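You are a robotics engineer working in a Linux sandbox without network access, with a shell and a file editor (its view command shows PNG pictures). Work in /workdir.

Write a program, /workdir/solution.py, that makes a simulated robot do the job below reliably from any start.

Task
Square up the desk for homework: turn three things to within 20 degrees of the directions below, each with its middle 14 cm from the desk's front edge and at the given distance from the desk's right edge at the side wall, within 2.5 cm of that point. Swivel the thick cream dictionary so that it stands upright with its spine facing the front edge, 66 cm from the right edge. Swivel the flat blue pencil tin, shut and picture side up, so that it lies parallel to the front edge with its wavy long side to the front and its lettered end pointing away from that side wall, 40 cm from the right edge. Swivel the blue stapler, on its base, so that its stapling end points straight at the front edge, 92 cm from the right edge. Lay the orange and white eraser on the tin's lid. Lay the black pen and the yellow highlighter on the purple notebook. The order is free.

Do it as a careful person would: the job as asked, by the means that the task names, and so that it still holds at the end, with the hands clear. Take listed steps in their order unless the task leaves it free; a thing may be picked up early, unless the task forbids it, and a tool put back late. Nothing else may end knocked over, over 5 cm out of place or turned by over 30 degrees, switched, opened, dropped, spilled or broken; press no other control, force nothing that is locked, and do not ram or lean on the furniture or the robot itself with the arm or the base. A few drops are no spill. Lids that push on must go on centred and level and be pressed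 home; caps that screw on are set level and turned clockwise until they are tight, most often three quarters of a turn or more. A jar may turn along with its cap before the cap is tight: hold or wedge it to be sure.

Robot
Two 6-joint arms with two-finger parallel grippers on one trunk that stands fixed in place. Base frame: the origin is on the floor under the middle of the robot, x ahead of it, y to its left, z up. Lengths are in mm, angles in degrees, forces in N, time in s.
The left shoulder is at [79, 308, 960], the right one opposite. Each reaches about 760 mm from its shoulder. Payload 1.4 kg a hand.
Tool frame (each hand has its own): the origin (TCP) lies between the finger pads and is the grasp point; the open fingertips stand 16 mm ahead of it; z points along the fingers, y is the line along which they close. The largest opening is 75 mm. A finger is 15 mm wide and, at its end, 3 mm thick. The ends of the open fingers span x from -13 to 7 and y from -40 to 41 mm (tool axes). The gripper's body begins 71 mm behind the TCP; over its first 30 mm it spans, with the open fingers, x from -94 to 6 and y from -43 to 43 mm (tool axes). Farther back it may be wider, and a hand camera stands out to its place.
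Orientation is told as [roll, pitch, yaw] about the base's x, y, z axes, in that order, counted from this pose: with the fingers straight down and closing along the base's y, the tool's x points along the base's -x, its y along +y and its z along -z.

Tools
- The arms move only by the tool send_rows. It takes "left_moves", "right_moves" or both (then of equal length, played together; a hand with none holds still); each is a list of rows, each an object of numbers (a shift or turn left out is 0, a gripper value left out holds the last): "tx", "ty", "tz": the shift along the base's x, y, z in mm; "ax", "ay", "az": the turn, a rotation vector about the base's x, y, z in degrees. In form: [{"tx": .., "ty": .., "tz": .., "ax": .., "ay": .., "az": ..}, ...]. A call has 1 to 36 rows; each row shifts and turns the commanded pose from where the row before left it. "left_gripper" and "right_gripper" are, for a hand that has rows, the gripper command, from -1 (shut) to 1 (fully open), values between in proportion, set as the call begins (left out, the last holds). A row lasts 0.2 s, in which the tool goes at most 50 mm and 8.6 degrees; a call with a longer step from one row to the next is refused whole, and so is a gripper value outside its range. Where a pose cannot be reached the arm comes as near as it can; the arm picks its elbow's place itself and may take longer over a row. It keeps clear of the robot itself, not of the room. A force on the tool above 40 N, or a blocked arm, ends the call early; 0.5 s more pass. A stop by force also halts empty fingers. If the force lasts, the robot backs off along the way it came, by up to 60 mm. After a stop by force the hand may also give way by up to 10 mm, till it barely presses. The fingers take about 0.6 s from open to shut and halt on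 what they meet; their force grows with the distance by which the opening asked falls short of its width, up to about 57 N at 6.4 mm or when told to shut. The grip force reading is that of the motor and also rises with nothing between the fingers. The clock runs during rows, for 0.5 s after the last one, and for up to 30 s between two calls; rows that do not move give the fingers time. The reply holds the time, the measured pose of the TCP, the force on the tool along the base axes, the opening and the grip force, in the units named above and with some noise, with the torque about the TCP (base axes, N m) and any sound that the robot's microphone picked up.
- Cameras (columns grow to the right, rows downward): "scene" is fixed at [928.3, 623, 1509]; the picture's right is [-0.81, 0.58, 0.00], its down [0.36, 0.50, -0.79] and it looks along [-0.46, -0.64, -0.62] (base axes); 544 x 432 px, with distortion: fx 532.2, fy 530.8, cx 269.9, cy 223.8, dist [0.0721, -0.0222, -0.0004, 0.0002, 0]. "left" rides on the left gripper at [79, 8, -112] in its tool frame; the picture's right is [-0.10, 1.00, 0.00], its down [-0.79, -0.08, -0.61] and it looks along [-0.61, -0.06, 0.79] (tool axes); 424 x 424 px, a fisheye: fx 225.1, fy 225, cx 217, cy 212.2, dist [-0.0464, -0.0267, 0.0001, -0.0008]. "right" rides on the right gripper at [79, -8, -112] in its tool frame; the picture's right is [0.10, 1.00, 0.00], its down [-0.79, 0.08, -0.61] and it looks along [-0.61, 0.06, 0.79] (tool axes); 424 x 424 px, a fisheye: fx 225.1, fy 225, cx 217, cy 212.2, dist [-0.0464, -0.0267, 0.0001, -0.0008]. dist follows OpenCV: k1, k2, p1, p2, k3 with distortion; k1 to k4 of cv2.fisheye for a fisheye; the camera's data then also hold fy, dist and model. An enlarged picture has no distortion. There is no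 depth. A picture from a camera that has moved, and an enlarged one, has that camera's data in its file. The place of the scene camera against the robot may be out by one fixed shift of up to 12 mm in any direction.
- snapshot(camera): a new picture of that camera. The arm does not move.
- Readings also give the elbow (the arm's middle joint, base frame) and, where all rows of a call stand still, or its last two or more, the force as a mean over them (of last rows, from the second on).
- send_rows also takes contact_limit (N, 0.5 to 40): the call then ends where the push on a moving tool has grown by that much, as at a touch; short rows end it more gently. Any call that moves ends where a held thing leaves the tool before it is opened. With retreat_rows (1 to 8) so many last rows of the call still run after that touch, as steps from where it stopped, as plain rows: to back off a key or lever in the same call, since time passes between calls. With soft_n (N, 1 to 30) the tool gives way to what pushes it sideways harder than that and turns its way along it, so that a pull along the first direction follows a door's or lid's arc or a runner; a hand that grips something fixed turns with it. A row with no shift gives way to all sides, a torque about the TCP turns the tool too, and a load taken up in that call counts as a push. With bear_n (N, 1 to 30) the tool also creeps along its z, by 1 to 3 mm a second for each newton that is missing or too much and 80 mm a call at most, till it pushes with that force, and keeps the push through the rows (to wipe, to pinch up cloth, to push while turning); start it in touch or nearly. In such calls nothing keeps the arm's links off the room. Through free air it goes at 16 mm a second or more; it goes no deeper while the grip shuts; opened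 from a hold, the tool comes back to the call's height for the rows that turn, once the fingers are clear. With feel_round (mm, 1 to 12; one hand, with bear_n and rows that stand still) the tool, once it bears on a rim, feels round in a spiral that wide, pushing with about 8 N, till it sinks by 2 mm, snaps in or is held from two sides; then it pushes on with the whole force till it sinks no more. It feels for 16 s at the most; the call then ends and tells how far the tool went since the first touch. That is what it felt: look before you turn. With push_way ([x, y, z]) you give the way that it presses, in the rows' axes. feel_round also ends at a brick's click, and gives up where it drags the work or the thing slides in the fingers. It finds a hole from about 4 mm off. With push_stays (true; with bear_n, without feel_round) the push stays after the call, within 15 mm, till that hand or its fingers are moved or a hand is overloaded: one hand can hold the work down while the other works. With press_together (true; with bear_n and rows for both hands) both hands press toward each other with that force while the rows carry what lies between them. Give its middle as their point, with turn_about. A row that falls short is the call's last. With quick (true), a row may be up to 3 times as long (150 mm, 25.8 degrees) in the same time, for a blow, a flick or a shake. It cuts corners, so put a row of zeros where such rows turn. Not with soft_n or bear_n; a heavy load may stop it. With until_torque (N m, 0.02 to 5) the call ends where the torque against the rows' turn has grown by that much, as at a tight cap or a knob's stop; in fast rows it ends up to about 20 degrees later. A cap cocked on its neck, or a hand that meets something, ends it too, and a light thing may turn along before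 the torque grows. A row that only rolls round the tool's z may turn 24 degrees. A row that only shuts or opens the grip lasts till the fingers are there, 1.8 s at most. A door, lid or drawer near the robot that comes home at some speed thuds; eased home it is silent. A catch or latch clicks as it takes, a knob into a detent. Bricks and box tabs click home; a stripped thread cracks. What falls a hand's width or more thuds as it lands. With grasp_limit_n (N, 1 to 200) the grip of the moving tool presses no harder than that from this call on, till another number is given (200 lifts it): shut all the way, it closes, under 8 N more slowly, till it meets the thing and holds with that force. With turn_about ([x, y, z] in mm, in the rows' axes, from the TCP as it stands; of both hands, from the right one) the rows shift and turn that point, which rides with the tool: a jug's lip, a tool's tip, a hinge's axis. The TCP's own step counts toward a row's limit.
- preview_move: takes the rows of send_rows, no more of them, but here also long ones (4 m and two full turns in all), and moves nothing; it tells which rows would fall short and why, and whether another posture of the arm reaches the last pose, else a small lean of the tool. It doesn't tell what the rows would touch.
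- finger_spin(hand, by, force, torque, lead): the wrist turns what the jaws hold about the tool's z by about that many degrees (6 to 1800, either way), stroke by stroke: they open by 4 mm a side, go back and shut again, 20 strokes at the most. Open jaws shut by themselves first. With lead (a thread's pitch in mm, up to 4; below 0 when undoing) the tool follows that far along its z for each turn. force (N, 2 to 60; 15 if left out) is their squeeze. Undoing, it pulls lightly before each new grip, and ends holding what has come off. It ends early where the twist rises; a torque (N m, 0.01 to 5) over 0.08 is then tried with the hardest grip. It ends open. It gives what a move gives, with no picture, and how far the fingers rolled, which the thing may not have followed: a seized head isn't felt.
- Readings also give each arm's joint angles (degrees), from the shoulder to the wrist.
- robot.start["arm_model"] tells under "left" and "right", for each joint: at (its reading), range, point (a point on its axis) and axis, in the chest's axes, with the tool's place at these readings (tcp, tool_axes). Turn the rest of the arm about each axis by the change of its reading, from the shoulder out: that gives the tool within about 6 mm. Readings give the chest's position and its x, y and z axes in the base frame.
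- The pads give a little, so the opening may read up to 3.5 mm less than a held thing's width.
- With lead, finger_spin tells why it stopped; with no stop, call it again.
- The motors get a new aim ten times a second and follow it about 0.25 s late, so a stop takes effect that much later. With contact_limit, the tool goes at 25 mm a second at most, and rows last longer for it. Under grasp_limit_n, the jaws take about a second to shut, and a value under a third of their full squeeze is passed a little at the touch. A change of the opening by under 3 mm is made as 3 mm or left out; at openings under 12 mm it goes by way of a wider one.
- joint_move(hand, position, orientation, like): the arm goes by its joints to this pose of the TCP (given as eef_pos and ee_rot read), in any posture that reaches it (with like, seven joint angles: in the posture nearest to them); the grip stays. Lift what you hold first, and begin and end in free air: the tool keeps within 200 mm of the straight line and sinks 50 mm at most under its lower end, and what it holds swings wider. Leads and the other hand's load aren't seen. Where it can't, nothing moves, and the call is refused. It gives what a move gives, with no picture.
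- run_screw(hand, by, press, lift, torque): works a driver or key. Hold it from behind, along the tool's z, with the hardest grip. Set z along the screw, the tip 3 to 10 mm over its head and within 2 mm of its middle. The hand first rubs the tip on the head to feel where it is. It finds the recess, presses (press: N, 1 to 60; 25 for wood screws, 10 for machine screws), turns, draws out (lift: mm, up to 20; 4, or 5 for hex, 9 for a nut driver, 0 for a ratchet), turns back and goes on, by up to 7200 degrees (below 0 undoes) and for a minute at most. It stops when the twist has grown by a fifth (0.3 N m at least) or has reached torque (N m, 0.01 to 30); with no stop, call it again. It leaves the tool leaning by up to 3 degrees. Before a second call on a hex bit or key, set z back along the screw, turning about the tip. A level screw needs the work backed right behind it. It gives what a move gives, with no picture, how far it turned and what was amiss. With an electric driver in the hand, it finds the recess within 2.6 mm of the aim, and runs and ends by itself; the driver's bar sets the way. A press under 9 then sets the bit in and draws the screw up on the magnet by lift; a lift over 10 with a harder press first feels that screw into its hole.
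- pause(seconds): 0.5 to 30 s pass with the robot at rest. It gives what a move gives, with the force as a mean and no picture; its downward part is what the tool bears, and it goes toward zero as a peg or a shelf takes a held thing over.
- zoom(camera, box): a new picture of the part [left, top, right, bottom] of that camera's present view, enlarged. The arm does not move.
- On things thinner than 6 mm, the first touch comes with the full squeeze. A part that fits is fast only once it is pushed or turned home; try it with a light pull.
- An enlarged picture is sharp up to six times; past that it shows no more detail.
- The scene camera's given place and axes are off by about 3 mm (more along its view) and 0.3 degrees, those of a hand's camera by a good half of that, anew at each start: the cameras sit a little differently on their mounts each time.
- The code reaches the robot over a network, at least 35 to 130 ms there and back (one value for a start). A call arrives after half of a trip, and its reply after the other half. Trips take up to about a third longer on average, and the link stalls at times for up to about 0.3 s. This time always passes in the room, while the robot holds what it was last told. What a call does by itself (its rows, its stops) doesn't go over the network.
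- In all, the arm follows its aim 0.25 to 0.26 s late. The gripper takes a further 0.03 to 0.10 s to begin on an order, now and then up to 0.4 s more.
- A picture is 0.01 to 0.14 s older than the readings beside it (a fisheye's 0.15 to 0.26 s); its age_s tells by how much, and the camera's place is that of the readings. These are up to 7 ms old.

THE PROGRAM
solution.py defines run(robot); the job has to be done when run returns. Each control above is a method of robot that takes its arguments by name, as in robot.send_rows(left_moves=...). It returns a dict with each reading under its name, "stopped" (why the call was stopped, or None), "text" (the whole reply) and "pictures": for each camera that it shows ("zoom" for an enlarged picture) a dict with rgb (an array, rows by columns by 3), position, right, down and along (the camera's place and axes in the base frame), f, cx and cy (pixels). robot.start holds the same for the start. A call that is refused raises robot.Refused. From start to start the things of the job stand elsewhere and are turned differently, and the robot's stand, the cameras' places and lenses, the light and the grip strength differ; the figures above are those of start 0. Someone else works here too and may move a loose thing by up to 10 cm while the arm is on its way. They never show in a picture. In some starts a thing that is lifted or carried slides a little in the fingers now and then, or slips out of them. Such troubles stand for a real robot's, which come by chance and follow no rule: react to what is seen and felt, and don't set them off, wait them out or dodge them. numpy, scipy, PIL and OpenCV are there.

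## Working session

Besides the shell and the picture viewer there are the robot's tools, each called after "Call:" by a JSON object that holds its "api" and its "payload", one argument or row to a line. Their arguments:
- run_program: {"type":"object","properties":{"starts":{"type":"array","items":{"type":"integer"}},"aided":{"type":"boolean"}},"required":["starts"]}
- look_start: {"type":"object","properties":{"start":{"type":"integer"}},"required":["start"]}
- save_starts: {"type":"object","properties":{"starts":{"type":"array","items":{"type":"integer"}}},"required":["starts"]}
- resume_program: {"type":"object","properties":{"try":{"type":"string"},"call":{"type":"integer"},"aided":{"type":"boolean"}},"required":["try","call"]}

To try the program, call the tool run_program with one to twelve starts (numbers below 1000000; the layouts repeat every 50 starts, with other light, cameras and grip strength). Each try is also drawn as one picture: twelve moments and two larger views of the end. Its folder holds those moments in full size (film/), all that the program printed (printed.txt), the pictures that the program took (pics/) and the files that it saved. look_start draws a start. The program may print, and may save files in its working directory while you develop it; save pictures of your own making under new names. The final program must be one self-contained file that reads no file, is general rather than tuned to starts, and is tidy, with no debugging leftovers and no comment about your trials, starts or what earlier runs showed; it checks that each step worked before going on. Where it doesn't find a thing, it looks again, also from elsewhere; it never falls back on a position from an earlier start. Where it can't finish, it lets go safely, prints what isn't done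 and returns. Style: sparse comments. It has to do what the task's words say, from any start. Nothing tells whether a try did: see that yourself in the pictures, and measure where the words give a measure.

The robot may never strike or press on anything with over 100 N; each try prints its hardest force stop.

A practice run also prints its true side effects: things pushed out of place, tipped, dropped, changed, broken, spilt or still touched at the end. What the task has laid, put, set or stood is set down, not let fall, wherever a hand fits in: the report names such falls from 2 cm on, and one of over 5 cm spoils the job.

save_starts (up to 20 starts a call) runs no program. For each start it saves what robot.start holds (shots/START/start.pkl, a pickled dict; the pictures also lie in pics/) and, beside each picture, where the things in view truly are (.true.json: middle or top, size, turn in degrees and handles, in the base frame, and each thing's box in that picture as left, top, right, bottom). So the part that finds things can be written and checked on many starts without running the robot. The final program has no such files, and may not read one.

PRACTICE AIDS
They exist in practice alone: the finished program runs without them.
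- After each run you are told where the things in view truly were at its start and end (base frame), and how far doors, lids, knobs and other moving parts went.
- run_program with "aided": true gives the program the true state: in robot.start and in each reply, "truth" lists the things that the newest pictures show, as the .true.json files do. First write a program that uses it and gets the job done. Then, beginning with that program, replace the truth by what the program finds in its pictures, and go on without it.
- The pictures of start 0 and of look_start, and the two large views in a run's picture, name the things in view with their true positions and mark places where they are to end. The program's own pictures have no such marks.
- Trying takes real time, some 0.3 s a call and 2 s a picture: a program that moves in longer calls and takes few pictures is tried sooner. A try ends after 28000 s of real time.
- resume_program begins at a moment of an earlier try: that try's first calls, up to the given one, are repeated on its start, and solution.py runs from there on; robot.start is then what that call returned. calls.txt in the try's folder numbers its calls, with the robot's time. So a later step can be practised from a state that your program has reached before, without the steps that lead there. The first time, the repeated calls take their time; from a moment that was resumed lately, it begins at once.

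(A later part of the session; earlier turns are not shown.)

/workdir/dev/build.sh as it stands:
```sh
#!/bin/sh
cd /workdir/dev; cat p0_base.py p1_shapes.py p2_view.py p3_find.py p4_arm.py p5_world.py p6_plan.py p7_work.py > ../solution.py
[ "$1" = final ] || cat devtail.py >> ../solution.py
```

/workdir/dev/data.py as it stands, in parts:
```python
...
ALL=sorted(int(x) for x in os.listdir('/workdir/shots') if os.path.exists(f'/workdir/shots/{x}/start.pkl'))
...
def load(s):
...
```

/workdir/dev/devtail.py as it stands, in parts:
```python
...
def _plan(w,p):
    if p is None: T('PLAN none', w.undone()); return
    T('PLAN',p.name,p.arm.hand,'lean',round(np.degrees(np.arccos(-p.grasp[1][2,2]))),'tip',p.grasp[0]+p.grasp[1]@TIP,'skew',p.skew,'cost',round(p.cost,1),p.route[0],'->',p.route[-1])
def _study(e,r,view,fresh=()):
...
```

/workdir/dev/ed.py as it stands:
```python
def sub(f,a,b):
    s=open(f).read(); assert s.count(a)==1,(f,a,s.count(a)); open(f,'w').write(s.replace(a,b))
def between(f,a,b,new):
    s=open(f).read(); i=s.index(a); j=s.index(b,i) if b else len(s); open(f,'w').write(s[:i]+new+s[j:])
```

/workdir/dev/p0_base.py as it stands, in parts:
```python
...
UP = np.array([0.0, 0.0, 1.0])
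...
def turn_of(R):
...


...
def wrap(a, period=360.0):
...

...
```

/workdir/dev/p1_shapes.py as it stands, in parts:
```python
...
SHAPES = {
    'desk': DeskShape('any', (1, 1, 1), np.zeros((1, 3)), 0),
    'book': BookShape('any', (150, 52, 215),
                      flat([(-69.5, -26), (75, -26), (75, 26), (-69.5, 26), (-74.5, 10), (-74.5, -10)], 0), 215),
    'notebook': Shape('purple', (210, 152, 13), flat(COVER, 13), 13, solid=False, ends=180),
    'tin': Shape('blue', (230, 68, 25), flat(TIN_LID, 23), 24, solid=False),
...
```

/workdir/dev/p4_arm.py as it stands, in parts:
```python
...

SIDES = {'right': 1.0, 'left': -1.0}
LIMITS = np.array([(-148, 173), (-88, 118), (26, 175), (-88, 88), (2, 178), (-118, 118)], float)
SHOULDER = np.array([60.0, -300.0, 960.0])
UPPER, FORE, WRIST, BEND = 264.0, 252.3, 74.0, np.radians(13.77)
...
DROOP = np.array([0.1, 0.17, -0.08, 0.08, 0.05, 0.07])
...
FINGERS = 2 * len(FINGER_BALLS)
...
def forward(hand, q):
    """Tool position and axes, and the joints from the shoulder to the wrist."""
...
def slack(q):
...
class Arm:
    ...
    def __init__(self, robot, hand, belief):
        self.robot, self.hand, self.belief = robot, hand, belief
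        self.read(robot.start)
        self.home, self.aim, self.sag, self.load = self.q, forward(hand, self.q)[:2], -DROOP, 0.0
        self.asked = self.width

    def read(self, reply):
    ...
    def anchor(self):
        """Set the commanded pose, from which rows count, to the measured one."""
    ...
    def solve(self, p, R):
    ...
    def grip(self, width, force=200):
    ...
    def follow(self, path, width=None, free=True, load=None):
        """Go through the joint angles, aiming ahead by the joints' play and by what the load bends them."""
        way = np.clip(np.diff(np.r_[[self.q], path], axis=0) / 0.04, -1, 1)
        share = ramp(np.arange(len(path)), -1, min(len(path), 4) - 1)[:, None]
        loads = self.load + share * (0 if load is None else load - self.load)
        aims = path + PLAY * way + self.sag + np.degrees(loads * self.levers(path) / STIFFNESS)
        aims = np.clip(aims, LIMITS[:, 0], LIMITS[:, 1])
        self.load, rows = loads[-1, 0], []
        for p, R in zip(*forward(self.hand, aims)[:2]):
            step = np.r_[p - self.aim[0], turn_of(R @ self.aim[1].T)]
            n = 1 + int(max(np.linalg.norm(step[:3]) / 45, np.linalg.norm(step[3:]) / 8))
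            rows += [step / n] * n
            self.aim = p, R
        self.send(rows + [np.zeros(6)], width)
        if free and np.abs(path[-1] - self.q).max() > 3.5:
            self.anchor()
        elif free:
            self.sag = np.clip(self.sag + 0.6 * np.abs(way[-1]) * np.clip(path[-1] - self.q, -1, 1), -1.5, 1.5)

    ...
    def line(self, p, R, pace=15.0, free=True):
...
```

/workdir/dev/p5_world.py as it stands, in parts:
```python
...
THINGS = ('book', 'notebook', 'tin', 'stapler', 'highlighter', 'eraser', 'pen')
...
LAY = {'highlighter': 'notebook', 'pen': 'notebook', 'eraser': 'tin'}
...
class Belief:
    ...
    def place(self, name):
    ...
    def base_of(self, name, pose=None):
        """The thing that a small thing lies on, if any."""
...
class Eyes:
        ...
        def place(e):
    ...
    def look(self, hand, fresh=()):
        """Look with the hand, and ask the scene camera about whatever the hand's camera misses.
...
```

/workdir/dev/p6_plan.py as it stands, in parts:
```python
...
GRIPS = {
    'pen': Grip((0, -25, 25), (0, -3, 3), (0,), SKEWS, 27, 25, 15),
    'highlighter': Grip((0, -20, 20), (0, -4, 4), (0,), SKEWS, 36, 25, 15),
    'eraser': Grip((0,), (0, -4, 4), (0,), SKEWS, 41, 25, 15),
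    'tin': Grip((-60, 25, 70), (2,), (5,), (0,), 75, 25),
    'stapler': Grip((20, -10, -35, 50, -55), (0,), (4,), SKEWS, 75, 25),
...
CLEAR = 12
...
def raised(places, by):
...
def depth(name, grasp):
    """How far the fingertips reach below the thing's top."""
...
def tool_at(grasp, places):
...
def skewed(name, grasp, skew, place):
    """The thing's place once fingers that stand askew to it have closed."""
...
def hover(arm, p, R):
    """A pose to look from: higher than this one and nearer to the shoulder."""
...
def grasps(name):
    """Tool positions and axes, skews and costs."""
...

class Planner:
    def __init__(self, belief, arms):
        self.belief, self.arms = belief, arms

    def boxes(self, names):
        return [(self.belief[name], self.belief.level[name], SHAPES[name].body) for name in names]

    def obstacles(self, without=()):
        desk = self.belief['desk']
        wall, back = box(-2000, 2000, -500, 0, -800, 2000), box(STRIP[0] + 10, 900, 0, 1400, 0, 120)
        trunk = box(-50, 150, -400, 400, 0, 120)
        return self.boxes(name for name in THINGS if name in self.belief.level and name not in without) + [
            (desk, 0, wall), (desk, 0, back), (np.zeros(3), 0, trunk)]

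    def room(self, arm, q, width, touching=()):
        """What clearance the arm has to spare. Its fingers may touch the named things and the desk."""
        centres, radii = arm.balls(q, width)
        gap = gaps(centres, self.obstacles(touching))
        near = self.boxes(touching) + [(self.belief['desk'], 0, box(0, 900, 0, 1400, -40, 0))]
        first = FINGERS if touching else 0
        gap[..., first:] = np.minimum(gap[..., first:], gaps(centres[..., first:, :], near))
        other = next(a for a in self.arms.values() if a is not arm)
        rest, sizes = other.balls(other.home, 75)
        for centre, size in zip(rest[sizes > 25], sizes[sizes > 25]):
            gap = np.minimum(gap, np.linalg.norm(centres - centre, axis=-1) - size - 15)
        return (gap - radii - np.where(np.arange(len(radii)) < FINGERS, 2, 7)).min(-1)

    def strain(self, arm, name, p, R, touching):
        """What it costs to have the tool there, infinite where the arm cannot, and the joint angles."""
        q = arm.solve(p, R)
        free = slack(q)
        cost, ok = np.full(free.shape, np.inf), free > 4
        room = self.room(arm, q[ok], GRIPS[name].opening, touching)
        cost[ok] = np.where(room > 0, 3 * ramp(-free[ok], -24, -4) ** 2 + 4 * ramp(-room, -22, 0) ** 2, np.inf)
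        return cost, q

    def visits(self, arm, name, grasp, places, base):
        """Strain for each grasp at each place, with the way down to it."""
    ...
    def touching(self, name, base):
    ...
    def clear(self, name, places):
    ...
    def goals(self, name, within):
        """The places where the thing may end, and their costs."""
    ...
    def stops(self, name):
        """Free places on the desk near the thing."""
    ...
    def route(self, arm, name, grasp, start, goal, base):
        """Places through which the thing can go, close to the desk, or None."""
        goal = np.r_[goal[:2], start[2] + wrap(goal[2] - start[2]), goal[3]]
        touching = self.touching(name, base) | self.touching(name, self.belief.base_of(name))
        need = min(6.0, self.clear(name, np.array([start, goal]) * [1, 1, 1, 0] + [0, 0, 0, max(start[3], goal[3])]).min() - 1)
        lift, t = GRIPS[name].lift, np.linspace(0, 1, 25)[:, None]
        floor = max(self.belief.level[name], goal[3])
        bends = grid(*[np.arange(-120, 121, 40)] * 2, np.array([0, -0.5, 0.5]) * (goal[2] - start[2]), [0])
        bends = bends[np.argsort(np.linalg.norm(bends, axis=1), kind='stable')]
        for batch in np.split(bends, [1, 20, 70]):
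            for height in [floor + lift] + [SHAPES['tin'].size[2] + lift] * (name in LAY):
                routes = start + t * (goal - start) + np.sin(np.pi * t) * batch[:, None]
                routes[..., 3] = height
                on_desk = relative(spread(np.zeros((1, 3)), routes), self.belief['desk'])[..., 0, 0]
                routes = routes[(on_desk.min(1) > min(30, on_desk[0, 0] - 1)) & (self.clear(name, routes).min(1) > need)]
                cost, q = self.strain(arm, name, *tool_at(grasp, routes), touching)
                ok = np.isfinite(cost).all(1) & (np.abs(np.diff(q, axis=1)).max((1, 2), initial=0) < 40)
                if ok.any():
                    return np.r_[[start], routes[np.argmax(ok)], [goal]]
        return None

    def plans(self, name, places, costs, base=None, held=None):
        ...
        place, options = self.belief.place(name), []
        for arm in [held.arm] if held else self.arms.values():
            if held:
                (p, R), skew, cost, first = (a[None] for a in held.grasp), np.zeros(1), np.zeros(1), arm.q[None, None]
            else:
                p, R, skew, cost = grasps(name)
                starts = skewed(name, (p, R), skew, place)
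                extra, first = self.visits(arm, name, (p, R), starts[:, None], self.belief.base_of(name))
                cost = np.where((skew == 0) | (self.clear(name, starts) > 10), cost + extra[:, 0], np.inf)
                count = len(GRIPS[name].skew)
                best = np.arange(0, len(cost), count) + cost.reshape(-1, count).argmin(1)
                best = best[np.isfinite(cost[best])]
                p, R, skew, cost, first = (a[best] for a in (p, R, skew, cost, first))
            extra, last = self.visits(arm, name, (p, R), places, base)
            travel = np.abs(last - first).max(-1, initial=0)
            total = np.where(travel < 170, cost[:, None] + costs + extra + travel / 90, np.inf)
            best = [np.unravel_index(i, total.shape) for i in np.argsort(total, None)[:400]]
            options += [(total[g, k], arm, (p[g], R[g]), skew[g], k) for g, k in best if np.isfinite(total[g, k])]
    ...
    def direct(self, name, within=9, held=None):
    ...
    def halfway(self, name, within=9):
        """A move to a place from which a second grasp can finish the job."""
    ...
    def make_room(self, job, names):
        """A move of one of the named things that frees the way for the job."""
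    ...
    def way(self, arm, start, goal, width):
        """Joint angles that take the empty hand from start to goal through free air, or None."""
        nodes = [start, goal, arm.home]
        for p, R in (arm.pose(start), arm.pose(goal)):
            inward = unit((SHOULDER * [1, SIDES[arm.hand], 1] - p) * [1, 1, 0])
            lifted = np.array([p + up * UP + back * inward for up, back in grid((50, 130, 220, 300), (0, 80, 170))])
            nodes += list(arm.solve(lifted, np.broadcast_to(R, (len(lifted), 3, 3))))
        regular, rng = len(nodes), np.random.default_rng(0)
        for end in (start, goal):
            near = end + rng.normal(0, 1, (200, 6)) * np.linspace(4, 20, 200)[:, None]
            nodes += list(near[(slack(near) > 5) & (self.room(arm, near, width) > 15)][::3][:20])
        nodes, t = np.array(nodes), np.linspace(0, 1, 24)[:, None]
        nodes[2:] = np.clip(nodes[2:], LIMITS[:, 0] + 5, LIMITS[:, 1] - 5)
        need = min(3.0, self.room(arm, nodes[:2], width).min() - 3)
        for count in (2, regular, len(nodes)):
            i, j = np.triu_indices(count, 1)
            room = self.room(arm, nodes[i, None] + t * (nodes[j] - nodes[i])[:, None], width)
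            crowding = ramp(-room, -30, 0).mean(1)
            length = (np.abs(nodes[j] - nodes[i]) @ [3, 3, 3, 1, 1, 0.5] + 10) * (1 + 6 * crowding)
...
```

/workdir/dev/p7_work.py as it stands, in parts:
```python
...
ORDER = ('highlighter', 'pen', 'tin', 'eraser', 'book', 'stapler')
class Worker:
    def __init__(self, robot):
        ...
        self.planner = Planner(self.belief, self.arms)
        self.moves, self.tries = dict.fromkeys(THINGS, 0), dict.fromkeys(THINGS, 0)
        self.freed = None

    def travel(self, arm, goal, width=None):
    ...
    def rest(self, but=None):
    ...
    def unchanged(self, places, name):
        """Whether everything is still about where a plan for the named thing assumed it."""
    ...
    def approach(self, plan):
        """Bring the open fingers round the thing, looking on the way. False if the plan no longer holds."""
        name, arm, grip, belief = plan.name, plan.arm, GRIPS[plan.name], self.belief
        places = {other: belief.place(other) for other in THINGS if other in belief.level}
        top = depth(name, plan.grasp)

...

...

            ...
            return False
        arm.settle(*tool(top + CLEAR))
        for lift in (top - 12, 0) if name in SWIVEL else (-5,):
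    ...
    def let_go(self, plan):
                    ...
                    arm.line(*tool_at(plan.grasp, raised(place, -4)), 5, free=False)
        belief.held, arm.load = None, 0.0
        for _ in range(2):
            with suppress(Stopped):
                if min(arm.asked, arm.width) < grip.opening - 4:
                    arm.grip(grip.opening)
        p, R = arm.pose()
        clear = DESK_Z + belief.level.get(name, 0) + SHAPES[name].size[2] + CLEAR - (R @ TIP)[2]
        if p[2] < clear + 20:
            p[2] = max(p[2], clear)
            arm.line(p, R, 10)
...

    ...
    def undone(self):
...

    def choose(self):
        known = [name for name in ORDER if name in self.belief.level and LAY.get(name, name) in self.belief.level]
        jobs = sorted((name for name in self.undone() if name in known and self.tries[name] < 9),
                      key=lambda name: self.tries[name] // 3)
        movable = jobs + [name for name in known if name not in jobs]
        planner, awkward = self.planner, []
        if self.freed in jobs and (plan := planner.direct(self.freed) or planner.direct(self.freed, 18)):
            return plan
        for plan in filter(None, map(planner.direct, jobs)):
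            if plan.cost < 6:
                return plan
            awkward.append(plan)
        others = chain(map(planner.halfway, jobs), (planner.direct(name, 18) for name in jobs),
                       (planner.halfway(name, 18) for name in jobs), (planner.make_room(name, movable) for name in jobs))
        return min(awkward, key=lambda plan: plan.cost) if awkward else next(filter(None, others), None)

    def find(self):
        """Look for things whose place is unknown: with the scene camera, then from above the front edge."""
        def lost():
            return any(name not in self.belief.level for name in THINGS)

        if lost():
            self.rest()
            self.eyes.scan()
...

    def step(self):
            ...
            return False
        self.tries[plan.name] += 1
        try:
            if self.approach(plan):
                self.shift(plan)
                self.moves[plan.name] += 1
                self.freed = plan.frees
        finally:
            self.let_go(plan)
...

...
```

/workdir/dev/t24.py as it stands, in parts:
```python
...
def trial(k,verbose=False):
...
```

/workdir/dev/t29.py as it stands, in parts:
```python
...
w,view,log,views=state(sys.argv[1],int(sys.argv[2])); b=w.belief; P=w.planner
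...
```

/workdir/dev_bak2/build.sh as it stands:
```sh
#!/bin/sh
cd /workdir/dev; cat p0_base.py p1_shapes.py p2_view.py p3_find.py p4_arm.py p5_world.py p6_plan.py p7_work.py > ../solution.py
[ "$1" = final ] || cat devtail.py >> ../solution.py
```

View /workdir/v/m.png

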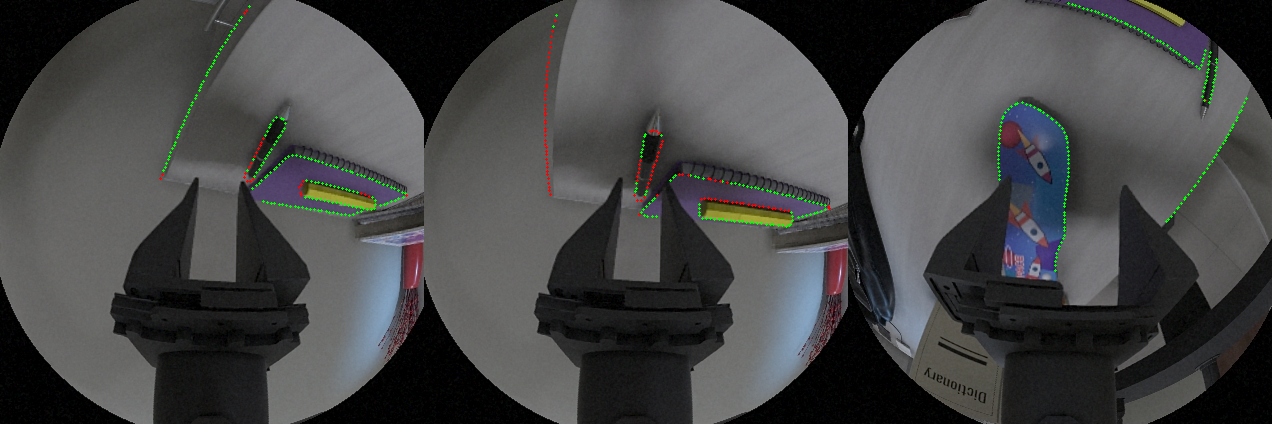

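```bash
cd /workdir/dev; python3 - <<'E'
from ed import *
sub('p4_arm.py','''        if free and np.abs(path[-1] - self.q).max() > 3.5:
            self.anchor()
''','''        (meant, axes, _), (p, R, _) = forward(self.hand, path[-1]), forward(self.hand, self.q)
        if free and (np.linalg.norm(p - meant) > 18 or np.linalg.norm(turn_of(R @ axes.T)) > 3.5):
            self.anchor()
''')
sub('p6_plan.py','''class Planner:
    def __init__(self, belief, arms):
        self.belief, self.arms = belief, arms
''','''class Planner:
    """daring is by how many mm the fingers may pass things closer than usual; failures vary the choice of grasp."""

    def __init__(self, belief, arms):
        self.belief, self.arms, self.rng = belief, arms, np.random.default_rng(0)
        self.daring, self.failures = 0, dict.fromkeys(THINGS, 0)

    def opening(self, name):
        return min(75, max(GRIPS[name].opening - 1.5 * self.daring, SHAPES[name].size[1] + 8))
''')
sub('p6_plan.py',"< FINGERS, 2, 7))","< FINGERS, 2 - self.daring, 7))")
sub('p6_plan.py',"q[ok], GRIPS[name].opening, touching)","q[ok], self.opening(name), touching)")
sub('p6_plan.py',"""        need = min(6.0, self.clear(name, np.array([start, goal]) * [1, 1, 1, 0] + [0, 0, 0, max(start[3], goal[3])]).min() - 1)
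        lift, t = GRIPS[name].lift, np.linspace(0, 1, 25)[:, None]
""","""        lift, t = GRIPS[name].lift, np.linspace(0, 1, 25)[:, None]
        ends = raised(np.array([start, goal]) * [1, 1, 1, 0], max(start[3], goal[3]))
        need = np.clip(self.clear(name, ends).min() - 1, np.where(np.abs(t[:, 0] - 0.5) < 0.36, 0.5, -1), 6)
""")
sub('p6_plan.py',"(self.clear(name, routes).min(1) > need)]","(self.clear(name, routes) > need).all(1)]")
sub('p6_plan.py',"""                cost = np.where((skew == 0) | (self.clear(name, starts) > 10), cost + extra[:, 0], np.inf)
""","""                cost = cost + extra[:, 0] + max(0, self.failures[name] - 1) * 2 * self.rng.random(len(cost))
                cost[(skew != 0) & (self.clear(name, starts) < 10 - self.daring)] = np.inf
""")
sub('p6_plan.py',"regular, rng = len(nodes), np.random.default_rng(0)","regular = len(nodes)")
sub('p6_plan.py',"end + rng.normal","end + self.rng.normal")
sub('p7_work.py',"""        self.moves, self.tries = dict.fromkeys(THINGS, 0), dict.fromkeys(THINGS, 0)
""","""        self.moves, self.tries = dict.fromkeys(THINGS, 0), dict.fromkeys(THINGS, 0)
""")
between('p7_work.py',"        name, arm, grip, belief = plan.name, plan.arm, GRIPS[plan.name], self.belief\n        places","        arm.settle",'''        name, arm, belief = plan.name, plan.arm, self.belief
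        places = {other: belief.place(other) for other in THINGS if other in belief.level}
        top = depth(name, plan.grasp)

        def tool(lift):
            return tool_at(plan.grasp, raised(skewed(name, plan.grasp, plan.skew, belief.place(name)), lift))

        def confirmed(clearly):
            seen, missed = self.eyes.look(arm.hand, [name])
            if self.tries[name] < 3 if name in seen and name in missed else name in missed or clearly and name not in seen:
                belief.level.pop(name, None)
            elif SHAPES[name].ends == 180:
                belief.x[belief.index[name][2]] = places[name][2] + wrap(belief[name][2] - places[name][2], 180)
            return self.unchanged(places, name)

        self.rest(but=arm)
        self.travel(arm, arm.solve(*hover(arm, *tool(top + CLEAR))), self.planner.opening(name))
        if not confirmed(clearly=True):
            return False
        arm.line(*tool(top + CLEAR))
        if not confirmed(clearly=False):
            return False
''')
sub('p7_work.py',"""            if self.tries[name] < 3 if name in seen and name in missed else name in missed or clearly and name not in seen:
""","""            doubted = name in missed and (name not in seen or self.tries[name] < 3)
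            if doubted or (clearly and name not in seen):
""")
sub('p7_work.py',"""        belief.held, arm.load = None, 0.0
        for _ in range(2):
            with suppress(Stopped):
                if min(arm.asked, arm.width) < grip.opening - 4:
                    arm.grip(grip.opening)
""","""        held, belief.held, arm.load = belief.held, None, 0.0
        for _ in range(2):
            with suppress(Stopped):
                if min(arm.asked, arm.width) < self.planner.opening(name) - 4:
                    arm.grip(self.planner.opening(name))
""")
sub('p7_work.py',"        if p[2] < clear + 20:\n","        if held or p[2] < clear + 20:\n")
between('p7_work.py',"    def choose(self):","    def find(self):",'''    def choose(self):
        """The next move; the fingers' clearance is cut only where there is no other."""
        known = [name for name in ORDER if name in self.belief.level and LAY.get(name, name) in self.belief.level]
        jobs = sorted((name for name in self.undone() if name in known and self.tries[name] < 9),
                      key=lambda name: self.tries[name] // 3)
        for self.planner.daring in (0, 4, 8):
            if plan := self.best(jobs, jobs + [name for name in known if name not in jobs]):
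                return plan
        return None

    def best(self, jobs, movable):
        planner, awkward = self.planner, []
        if self.freed in jobs and (plan := planner.direct(self.freed) or planner.direct(self.freed, 18)):
            return plan
        for plan in filter(None, map(planner.direct, jobs)):
            if plan.cost < 6:
                return plan
            awkward.append(plan)
        others = chain(map(planner.halfway, jobs), (planner.direct(name, 18) for name in jobs),
                       (planner.halfway(name, 18) for name in jobs), (planner.make_room(name, movable) for name in jobs))
        return min(awkward, key=lambda plan: plan.cost) if awkward else next(filter(None, others), None)

''')
sub('p7_work.py',"""        self.tries[plan.name] += 1
""","""        self.tries[plan.name] += 1
        self.planner.failures[plan.name] += 1
""")
sub('p7_work.py',"""                self.freed = plan.frees
""","""                self.freed, self.planner.failures[plan.name] = plan.frees, 0
""")
sub('devtail.py',"'skew',p.skew,","'skew',p.skew,'DARING'*(w.planner.daring//4),")
E
sh build.sh; cat >> t29.py <<'E'
import time; t=time.time(); pl=w.choose(); print('choose',pl and (pl.name,pl.arm.hand,pl.cost,pl.skew,pl.route[-1]),P.daring,time.time()-t)
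E
OMP_NUM_THREADS=1 python3 t29.py ../runs/015_start112 186 | tail -2; cat t24.py
```

```text
eraser [550.3 -63.1   3.    0. ]
choose ('eraser', 'right', np.float64(5.826599006342211), np.float64(0.0), array([ 583. , -171.2,  -39.9,   25. ])) 4 1.2557458877563477
from vis import *
import sys,time
class R0:
    def __init__(s,st): s.start=st
L=[a for a in ALL if a<50]
def trial(k,verbose=False):
    rng=np.random.default_rng(k); s=L[k%len(L)]
    st,T=load(s); w=Worker(R0(st)); b=w.belief; t0=time.time()
    for m in truthmarks(T): b.put(m.name,m.pose,0); b.sure[m.name]=3
    out=[]; victim=THINGS[k%7]; moved=None
    for _ in range(16):
        plan=w.choose()
        if plan is None: break
        if moved is None and victim in (plan.name,LAY.get(plan.name) if victim=='notebook' else 0):
            for _ in range(200):
                a=rng.uniform(0,6.3); d=rng.uniform(60,100); p=b.place(victim)+[d*np.cos(a),d*np.sin(a),rng.uniform(-15,15),0]
                c=relative(spread(SHAPES[victim].body*[.73 if victim=='eraser' else 1,1,1],p),b['desk'])
                if c[:,0].min()>0 and w.planner.clear(victim,p)>8: b.move(victim,p); break
            moved=relative(placed(np.zeros(3),b[victim]),b['desk'])[:2].round(); out.append('*'); continue
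        a=plan.arm; g=GRIPS[plan.name]; up=depth(plan.name,plan.grasp)+CLEAR
        way=[]
        for o in w.arms.values():
            if o is not a: way.append(w.planner.way(o,o.q,o.home,75)); o.q=o.home
        way.append(w.planner.way(a,a.q,a.solve(*hover(a,*tool_at(plan.grasp,raised(plan.route[0],up)))),g.opening))
        lean=np.degrees(np.arccos(-plan.grasp[1][2,2]))
        b.move(plan.name,plan.route[-1]); w.moves[plan.name]+=1; w.tries[plan.name]+=1; w.freed=plan.frees; a.q=a.solve(*hover(a,*tool_at(plan.grasp,raised(plan.route[-1],up))))
        out.append(f"{plan.name[:3]}:{a.hand[0]}{lean:.0f}({plan.cost:.0f})"+(' NOWAY' if any(x is None for x in way) else ''))
    bad=[n for n in ORDER if w.miss(n)>1]
    print(k,s,victim,moved,' '.join(out),'FAIL %s'%bad if bad else '',round(time.time()-t0),flush=True)
    return w
if __name__=='__main__':
    for k in (range(*map(int,sys.argv[2:])) if sys.argv[1]=='r' else map(int,sys.argv[1:])): trial(k)
```

```bash
cd /workdir/dev; sed -i 's/w.planner.clear(victim,p)>8/w.planner.clear(victim,p)>3/; s/g.opening))/w.planner.opening(plan.name)))/; s/({plan.cost:.0f})"/({plan.cost:.0f}){"D"*(w.planner.daring\/\/4)}"/' t24.py; export OMP_NUM_THREADS=1; (timeout 560 python3 t24.py r 0 140 2 > /tmp/a.txt &  timeout 560 python3 t24.py r 1 140 2 > /tmp/b.txt; wait); cat /tmp/a.txt /tmp/b.txt | wc -l; grep -h "FAIL\|NOWAY\|D " /tmp/a.txt /tmp/b.txt | cut -c1-200
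```

```text
140
10 10 stapler [291. 895.] hig:r0(1) boo:r75(4) era:r35(3) * pen:r40(8) tin:l35(4) tin:r25(3) FAIL ['stapler'] 10
78 2 notebook [158. 225.] * hig:r15(0) pen:r5(5) era:r15(1) boo:l45(1) sta:l25(1) FAIL ['tin'] 10
80 4 stapler [245. 931.] hig:r25(1) pen:r25(3) era:r30(3) boo:r65(4) * tin:l35(3) tin:r30(1) FAIL ['stapler'] 10
13 13 pen [102.  81.] hig:r10(1) tin:l35(1) era:r15(1) boo:l35(1) sta:l15(1) * pen:r35(10)D  7
15 15 notebook [189. 229.] * hig:r20(1) pen:r25(1) boo:r50(5) sta:l20(1) era:r40(6) FAIL ['tin'] 6
35 16 book [199. 715.] hig:r15(1) tin:r15(3) era:r15(1) sta:l25(1) * pen:r40(8) FAIL ['book'] 19
43 5 notebook [211. 204.] * hig:r25(2) pen:r30(6) era:r25(1) boo:r55(3) sta:l20(1) FAIL ['tin'] 5
99 4 notebook [193. 222.] * hig:r20(1) pen:r30(1) era:r30(3) boo:r65(4) sta:l45(10) FAIL ['tin'] 6
```

```bash
cd /workdir/dev; cat > t30.py <<'E'
from t24 import *
np.set_printoptions(suppress=True,precision=1,linewidth=200)
for k,name in ((35,'book'),(80,'stapler'),(10,'stapler')):
    w=trial(k); b=w.belief; P=w.planner; P.daring=0
    print({n:b.place(n) for n in ('desk',name,'stapler','book','tin')}, 'goals',len(P.goals(name,18)[0]),'stops',len(P.stops(name)[0]))
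    for arm in w.arms.values():
        p,R,skew,cost=grasps(name); starts=skewed(name,(p,R),skew,b.place(name))
        extra,_=P.visits(arm,name,(p,R),starts[:,None],b.base_of(name))
        tp,tR=tool_at((p,R),starts); q=arm.solve(tp,tR); ok=slack(q)>4
        room=P.room(arm,q[ok],GRIPS[name].opening,P.touching(name,b.base_of(name)))
        print(arm.hand,'reach',ok.sum(),'room>0',(room>0).sum(),'best room',room.max(initial=-99).round(1),'visit ok',np.isfinite(extra).sum())
E
OMP_NUM_THREADS=1 python3 t30.py
```

```text
35 16 book [199. 715.] hig:r15(1) tin:r15(3) era:r15(1) sta:l25(1) * pen:r40(8) FAIL ['book'] 21
{'desk': array([ 370., -550.,    0.,    0.]), 'book': array([568.5, 165.4,  58.1,   0. ]), 'stapler': array([510., 370.,   0.,   0.]), 'tin': array([ 510., -150.,  -90.,    0.])} goals 87 stops 200
right reach 84 room>0 43 best room 42.0 visit ok 0
left reach 33 room>0 0 best room -4.4 visit ok 0
80 4 stapler [245. 931.] hig:r25(1) pen:r25(3) era:r30(3) boo:r65(4) * tin:l35(3) tin:r30(1) FAIL ['stapler'] 10
{'desk': array([ 420., -550.,    0.,    0.]), 'stapler': array([664.6, 381.4, -63.9,   0. ]), 'book': array([560., 110.,   0.,   0.]), 'tin': array([ 560., -150.,  -90.,    0.])} goals 87 stops 282
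right reach 0 room>0 0 best room -99.0 visit ok 0
left reach 22 room>0 4 best room 5.8 visit ok 0
10 10 stapler [291. 895.] hig:r0(1) boo:r75(4) era:r35(3) * pen:r40(8) tin:l35(4) tin:r25(3) FAIL ['stapler'] 11
{'desk': array([ 420., -500.,    0.,    0.]), 'stapler': array([711.5, 395. , -60.9,   0. ]), 'book': array([560., 160.,   0.,   0.]), 'tin': array([ 560., -100.,  -90.,    0.])} goals 87 stops 231
right reach 0 room>0 0 best room -99.0 visit ok 0
left reach 0 room>0 0 best room -99.0 visit ok 0
```

```bash
cd /workdir/dev; cat > t30.py <<'E'
from t24 import *
np.set_printoptions(suppress=True,precision=1,linewidth=200)
for k,name in ((35,'book'),(80,'stapler')):
    w=trial(k); b=w.belief; P=w.planner; P.daring=0
    for arm in w.arms.values():
        p,R,skew,cost=grasps(name); starts=skewed(name,(p,R),skew,b.place(name))
        tp,tR=tool_at((p,R),starts); T=P.touching(name,None); c,q=P.strain(arm,name,tp,tR,T); ok=np.isfinite(c)
        ab=(tp+(depth(name,(p,R))[:,None]+CLEAR)*UP)[ok],tR[ok]
        qa=arm.solve(*ab); qh=arm.solve(*hover(arm,*ab))
        for i in list(range(ok.sum()))[::max(1,ok.sum()//6)]:
            print(arm.hand,q[ok][i],qa[i],qh[i],[P.room(arm,x,75,T).round() for x in (q[ok][i],qa[i],qh[i])])
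E
OMP_NUM_THREADS=1 python3 t30.py | sed 's/np.float64//g; s/  */ /g'
```

```text
35 16 book [199. 715.] hig:r15(1) tin:r15(3) era:r15(1) sta:l25(1) * pen:r40(8) FAIL ['book'] 20
right [38.7 58.8 39. 23.7 73.4 -9.9] [38.7 58.7 27. 35.7 73.4 -9.9] [ 38.5 53.1 27. 41.4 73.2 -10. ] [(1.0), (3.0), (-21.0)]
right [ 37. 46. 80.9 -26.2 69.2 -3.8] [ 37. 42.1 75.5 -16.8 69.2 -3.8] [ 36.7 32.8 80.3 -12.4 69. -3.9] [(11.0), (18.0), (-14.0)]
right [ 37.9 49.9 55.4 16.3 72.6 -10.4] [ 37.9 51.7 40.2 29.7 72.6 -10.4] [ 37.7 43.4 44.6 33.6 72.4 -10.5] [(16.0), (13.0), (-29.0)]
right [ 37.9 50.5 60.1 11.1 72.6 -10.4] [ 37.9 51.7 40.2 29.7 72.6 -10.4] [ 37.7 43.4 44.6 33.6 72.4 -10.5] [(5.0), (13.0), (-29.0)]
right [ 37.7 49.9 51.6 25.3 73.5 -12. ] [ 37.7 54.1 31.9 40.8 73.5 -12. ] [ 37.5 46. 36. 44.8 73.3 -12.1] [(17.0), (7.0), (-33.0)]
right [ 38.2 56. 42.7 33.1 74.9 -13.1] [ 38.2 54.7 27. 50. 74.9 -13.1] [ 38. 48.8 27. 56. 74.8 -13.2] [(11.0), (-5.0), (-42.0)]
right [ 35.5 44.9 95.3 -44.8 67.6 -2.1] [ 35.5 36.5 90.2 -31.3 67.6 -2.1] [ 35.1 26.8 94.6 -26. 67.2 -2.1] [(35.0), (11.0), (-3.0)]
80 4 stapler [245. 931.] hig:r25(1) pen:r25(3) era:r30(3) boo:r65(4) * tin:l35(3) tin:r30(1) FAIL ['stapler'] 10
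left [-13.7 74.5 34.4 40.4 55.3 -43.8] [-13.7 70.6 27. 51.7 55.3 -43.8] [-14. 58.4 40.5 50.6 55.1 -44.1] [(4.0), (45.0), (87.0)]
left [-16.7 72.4 38.3 40.4 53.8 -47. ] [-16.7 70.5 27. 53.7 53.8 -47. ] [-17.1 56.8 43.2 51.4 53.6 -47.4] [(5.0), (65.0), (100.0)]
left [-19.2 71.5 39.9 41.4 52.6 -49.8] [-19.2 70.3 27. 55.5 52.6 -49.8] [-19.6 56.1 44.2 52.8 52.5 -50.2] [(6.0), (73.0), (110.0)]
left [-21.3 71.3 40.2 42.8 51.7 -52.1] [-21.3 70.2 27. 57. 51.7 -52.1] [-21.7 56. 44.3 54.3 51.5 -52.6] [(6.0), (73.0), (118.0)]
```

```bash
cd /workdir/dev; cat > t31.py <<'E'
from vis import *
np.set_printoptions(suppress=True,precision=0,linewidth=200)
for s in [a for a in ALL if a<50]:
    st,T=load(s); print(s,np.array(st['left_joint angles']),np.array(st['left_eef_pos']),np.array(st['right_joint angles']),np.array(st['right_eef_pos']),np.array(st['pictures']['scene']['position']))
E
python3 t31.py | sed 's/\. / /g; s/  */ /g'
```

```text
0 [-22 6 0 95 80 90 -22.] [290 414 996.] [14 11 0 88 80 90 14.] [ 328 -218 997.] [ 928 623 1509.]
1 [-17 6 0 94 80 91 -16.] [304 388 997.] [ 2 -5 0 106 80 90 2.] [ 263 -293 997.] [1004 -338 1745.]
2 [-28 5 0 96 79 91 -28.] [277 443 996.] [25 6 0 94 80 90 25.] [ 286 -171 998.] [ 938 287 1757.]
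3 [-26 6 0 95 79 90 -25.] [286 431 995.] [13 9 0 86 85 90 13.] [ 319 -231 1020.] [ 656 815 1468.]
4 [-31 5 0 96 79 91 -31.] [267 454 995.] [28 10 0 89 81 90 28.] [ 297 -149 999.] [ 909 438 1810.]
5 [-25 6 0 95 79 90 -25.] [287 427 997.] [28 10 0 90 80 90 28.] [ 296 -152 999.] [1143 414 2071.]
6 [-29 5 0 96 79 91 -29.] [275 445 995.] [29 12 0 88 80 90 29.] [ 301 -142 998.] [ 930 -392 1772.]
7 [-26 6 0 95 79 91 -26.] [283 434 996.] [25 6 0 94 80 90 25.] [ 286 -172 999.] [1028 329 1671.]
8 [-29 5 0 96 79 90 -29.] [274 446 996.] [25 5 0 95 79 90 25.] [ 285 -173 998.] [1162 -52 1773.]
9 [-23 6 0 95 79 91 -23.] [290 420 994.] [15 11 0 88 81 90 15.] [ 328 -218 998.] [ 907 581 1548.]
10 [-32 5 0 96 79 91 -32.] [266 456 996.] [29 11 0 88 81 90 28.] [ 300 -147 998.] [ 993 655 1426.]
11 [-17 7 0 94 79 91 -16.] [306 388 996.] [ 4 -1 0 95 87 90 4.] [ 278 -280 1030.] [ 997 449 1564.]
12 [-26 6 0 95 79 91 -26.] [283 432 998.] [12 8 0 87 85 90 12.] [ 315 -237 1019.] [ 376 744 1553.]
13 [-36 5 0 96 79 91 -36.] [253 475 997.] [42 12 0 87 81 90 41.] [261 -83 999.] [ 944 -251 1768.]
14 [-27 6 0 95 79 91 -27.] [281 436 997.] [14 10 0 90 80 90 14.] [ 324 -225 999.] [ 967 604 1582.]
15 [-25 6 0 95 79 90 -25.] [287 427 996.] [27 10 0 82 88 90 27.] [ 294 -157 1030.] [ 973 355 1808.]
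16 [30 14 0 84 81 90 30.] [ 306 130 1000.] [28 11 0 88 80 90 28.] [ 301 -147 999.] [ 904 305 1705.]
17 [-25 6 0 95 79 91 -25.] [285 429 998.] [14 10 0 89 81 90 14.] [ 326 -221 999.] [1063 -381 1589.]
19 [-29 5 0 96 79 91 -28.] [275 444 996.] [30 14 0 85 81 90 30.] [ 307 -134 999.] [1075 144 1719.]
```

```bash
cd /workdir/dev; python3 - <<'E'
from ed import *
sub('p4_arm.py',"""SIDES = {'right': 1.0, 'left': -1.0}
""","""SIDES = {'right': 1.0, 'left': -1.0}
PARKED = {'right': 8.0, 'left': -25.0}
""")
sub('p4_arm.py',"""        self.home, self.aim, self.sag, self.load = self.q, forward(hand, self.q)[:2], -DROOP, 0.0
        self.asked = self.width
""","""        self.home = np.r_[min(self.q[0], PARKED[hand]), self.q[1:5], min(self.q[5], PARKED[hand])]
        self.aim, self.asked, self.sag, self.load = forward(hand, self.q)[:2], self.width, -DROOP, 0.0
""")
E
sh build.sh; python3 - <<'E'
import sys; sys.path.insert(0,'/workdir/dev')
from vis import *
st,T=load(16); 
class R0:
    start=st
w=Worker(R0); print(w.arms['left'].q,w.arms['left'].home,w.arms['right'].q,w.arms['right'].home, forward('left',w.arms['left'].home)[:2])
E
export OMP_NUM_THREADS=1; python3 t24.py 35 80 13; cat t14.py | head -30
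```

```text
[30.2 14.1 84.3 81.4 89.6 30. ] [-25.   14.1  84.3  81.4  89.6 -25. ] [28.4 10.8 88.2 80.4 90.3 28.3] [ 8.  10.8 88.2 80.4 90.3  8. ] (array([321. , 441.1, 999.1]), array([[-1.,  0.,  0.],
       [-0.,  1., -0.],
       [-0., -0., -1.]]))
35 16 book [148. 676.] hig:r15(1) tin:r15(3) era:r15(1) * boo:r60(4) sta:l25(1) pen:r40(8)  5
80 4 stapler [245. 931.] hig:r25(1) pen:r25(3) era:r30(3) boo:r65(4) * tin:l35(3) tin:r30(1) FAIL ['stapler'] 11
13 13 pen [102.  81.] hig:r10(1) tin:l35(1) era:r15(1) boo:l35(1) sta:l15(1) * pen:r35(10)D  7
from vis import *
import sys,time
class R0:
    def __init__(s,st): s.start=st
for s in [int(a) for a in sys.argv[1:]] or [a for a in ALL if a<50]:
    st,T=load(s); w=Worker(R0(st)); b=w.belief; t0=time.time()
    for m in truthmarks(T): b.put(m.name,m.pose,0); b.sure[m.name]=3
    out=[]
    for k in range(12):
        plan=w.choose()
        if plan is None: break
        a=plan.arm; g=GRIPS[plan.name]; up=depth(plan.name,plan.grasp)+CLEAR
        for o in w.arms.values():
            if o is not a: o.q=o.home
        way=w.planner.way(a,a.q,a.solve(*hover(a,*tool_at(plan.grasp,raised(plan.route[0],up)))),g.opening)
        lean=np.degrees(np.arccos(-plan.grasp[1][2,2])); bend=np.linalg.norm((plan.route[13]-(plan.route[0]+plan.route[-1])/2)[:3])
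        b.move(plan.name,plan.route[-1]); w.moves[plan.name]+=1; a.q=a.solve(*tool_at(plan.grasp,raised(plan.route[-1],up)))
        out.append(f"{plan.name[:4]}:{a.hand[0]}{lean:.0f}{'s%d'%plan.skew if plan.skew else ''}({plan.cost:.0f})"+(f" bend{bend:.0f}" if bend>1 else '')+(f" miss{w.miss(plan.name):.1f}" if w.miss(plan.name)>(.7 if plan.name in LAY else .1) else '')+(' NOWAY' if way is None else '+'*(len(way)-2)))
    print(s,', '.join(out),w.undone() or '',round(time.time()-t0))
```

```bash
cd /workdir/dev; export OMP_NUM_THREADS=1; sed -i 's/up)))),g.opening)/up)))),w.planner.opening(plan.name))/' t14.py; python3 t14.py; sh build.sh; cat fault.py >> ../solution.py
```

```text
0 high:r20(1), pen:r15(2), tin:r15(3), eras:r15(1), book:r60(4)+, stap:l15(0)  4
1 high:r15(1), pen:r25(2), tin:r5(1), eras:r30(1), book:r45(1)+, stap:l15(1)  4
2 high:r15(1), pen:r20(4), tin:r15(3) miss0.3, eras:r15(1), book:l45(1), stap:l25(1)++  4
3 high:r25(2), eras:r30(1)+, book:r65(4)+, stap:l20(1), pen:r25(9), tin:r20(4) miss1.2, tin:r5(3)  4
4 high:r25(1), pen:r25(3), eras:r30(3)+, book:r65(4)+, stap:l45s24(10), tin:l35(3) miss2.3++, tin:r30(1)  4
5 high:r35(2), tin:r25(5) miss0.3+, eras:r15(2) bend40+, book:r55(3)+, stap:l20(1), pen:r40s-12(7)  3
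6 high:r15(1), pen:r20(3), tin:r15(3), eras:r15(5), book:r55(4)+, stap:l35s12(4)  4
7 high:r5(1), pen:r10(2), tin:l20(1)+, eras:r20(0), book:l40(1), stap:l15(1)++  5
8 high:r30(1), stap:l30(2), pen:r35(7), book:r55(9) miss0.3, eras:r45(2)+, tin:r20(4) miss1.2, tin:r5(3)  4
9 high:r15(1), pen:r25(6), tin:r20(4), book:r60(4)++, eras:r40(2)++, stap:l10(1)  3
10 high:r0(1), book:r75(4)+, eras:r35(3)+, stap:l40(2), pen:r40(8), tin:l35(4) miss1.7+, tin:r25(3)  5
11 high:r5(1), pen:r15(2), tin:r5(1), eras:r0(1) bend90++, book:r45(1)++, stap:l15(1)  4
12 high:r25(2), pen:r25(5), eras:r30(1)+, book:r75(4)+, stap:l15(1), tin:r20(3) miss1.7, tin:r30(2)  3
13 high:r10(1), tin:l35(1)+, eras:r15(1), book:l35(1), stap:l15(1)++, pen:r5(7)  5
14 high:r20(1), pen:r25(5), tin:r10(1)+, eras:r5(1), book:r60(4)+, stap:l30(2)  4
15 high:r25(1), pen:r30(2), tin:r5(5) miss0.2, eras:r15(5)+, book:r50(5)+, stap:l20(1)  3
16 high:r15(1), tin:r15(3)+, eras:r15(1), book:r60(4)+, stap:l25(1), pen:r40(8)  4
17 high:r15(1), pen:r15(1), tin:l30(1)+, eras:r15(1), book:l40(1), stap:l15(1)++  5
19 high:r20(1), pen:r20(4), tin:r15(3)+, eras:r15(0), book:r60(4)+, stap:l25(1)  3
```

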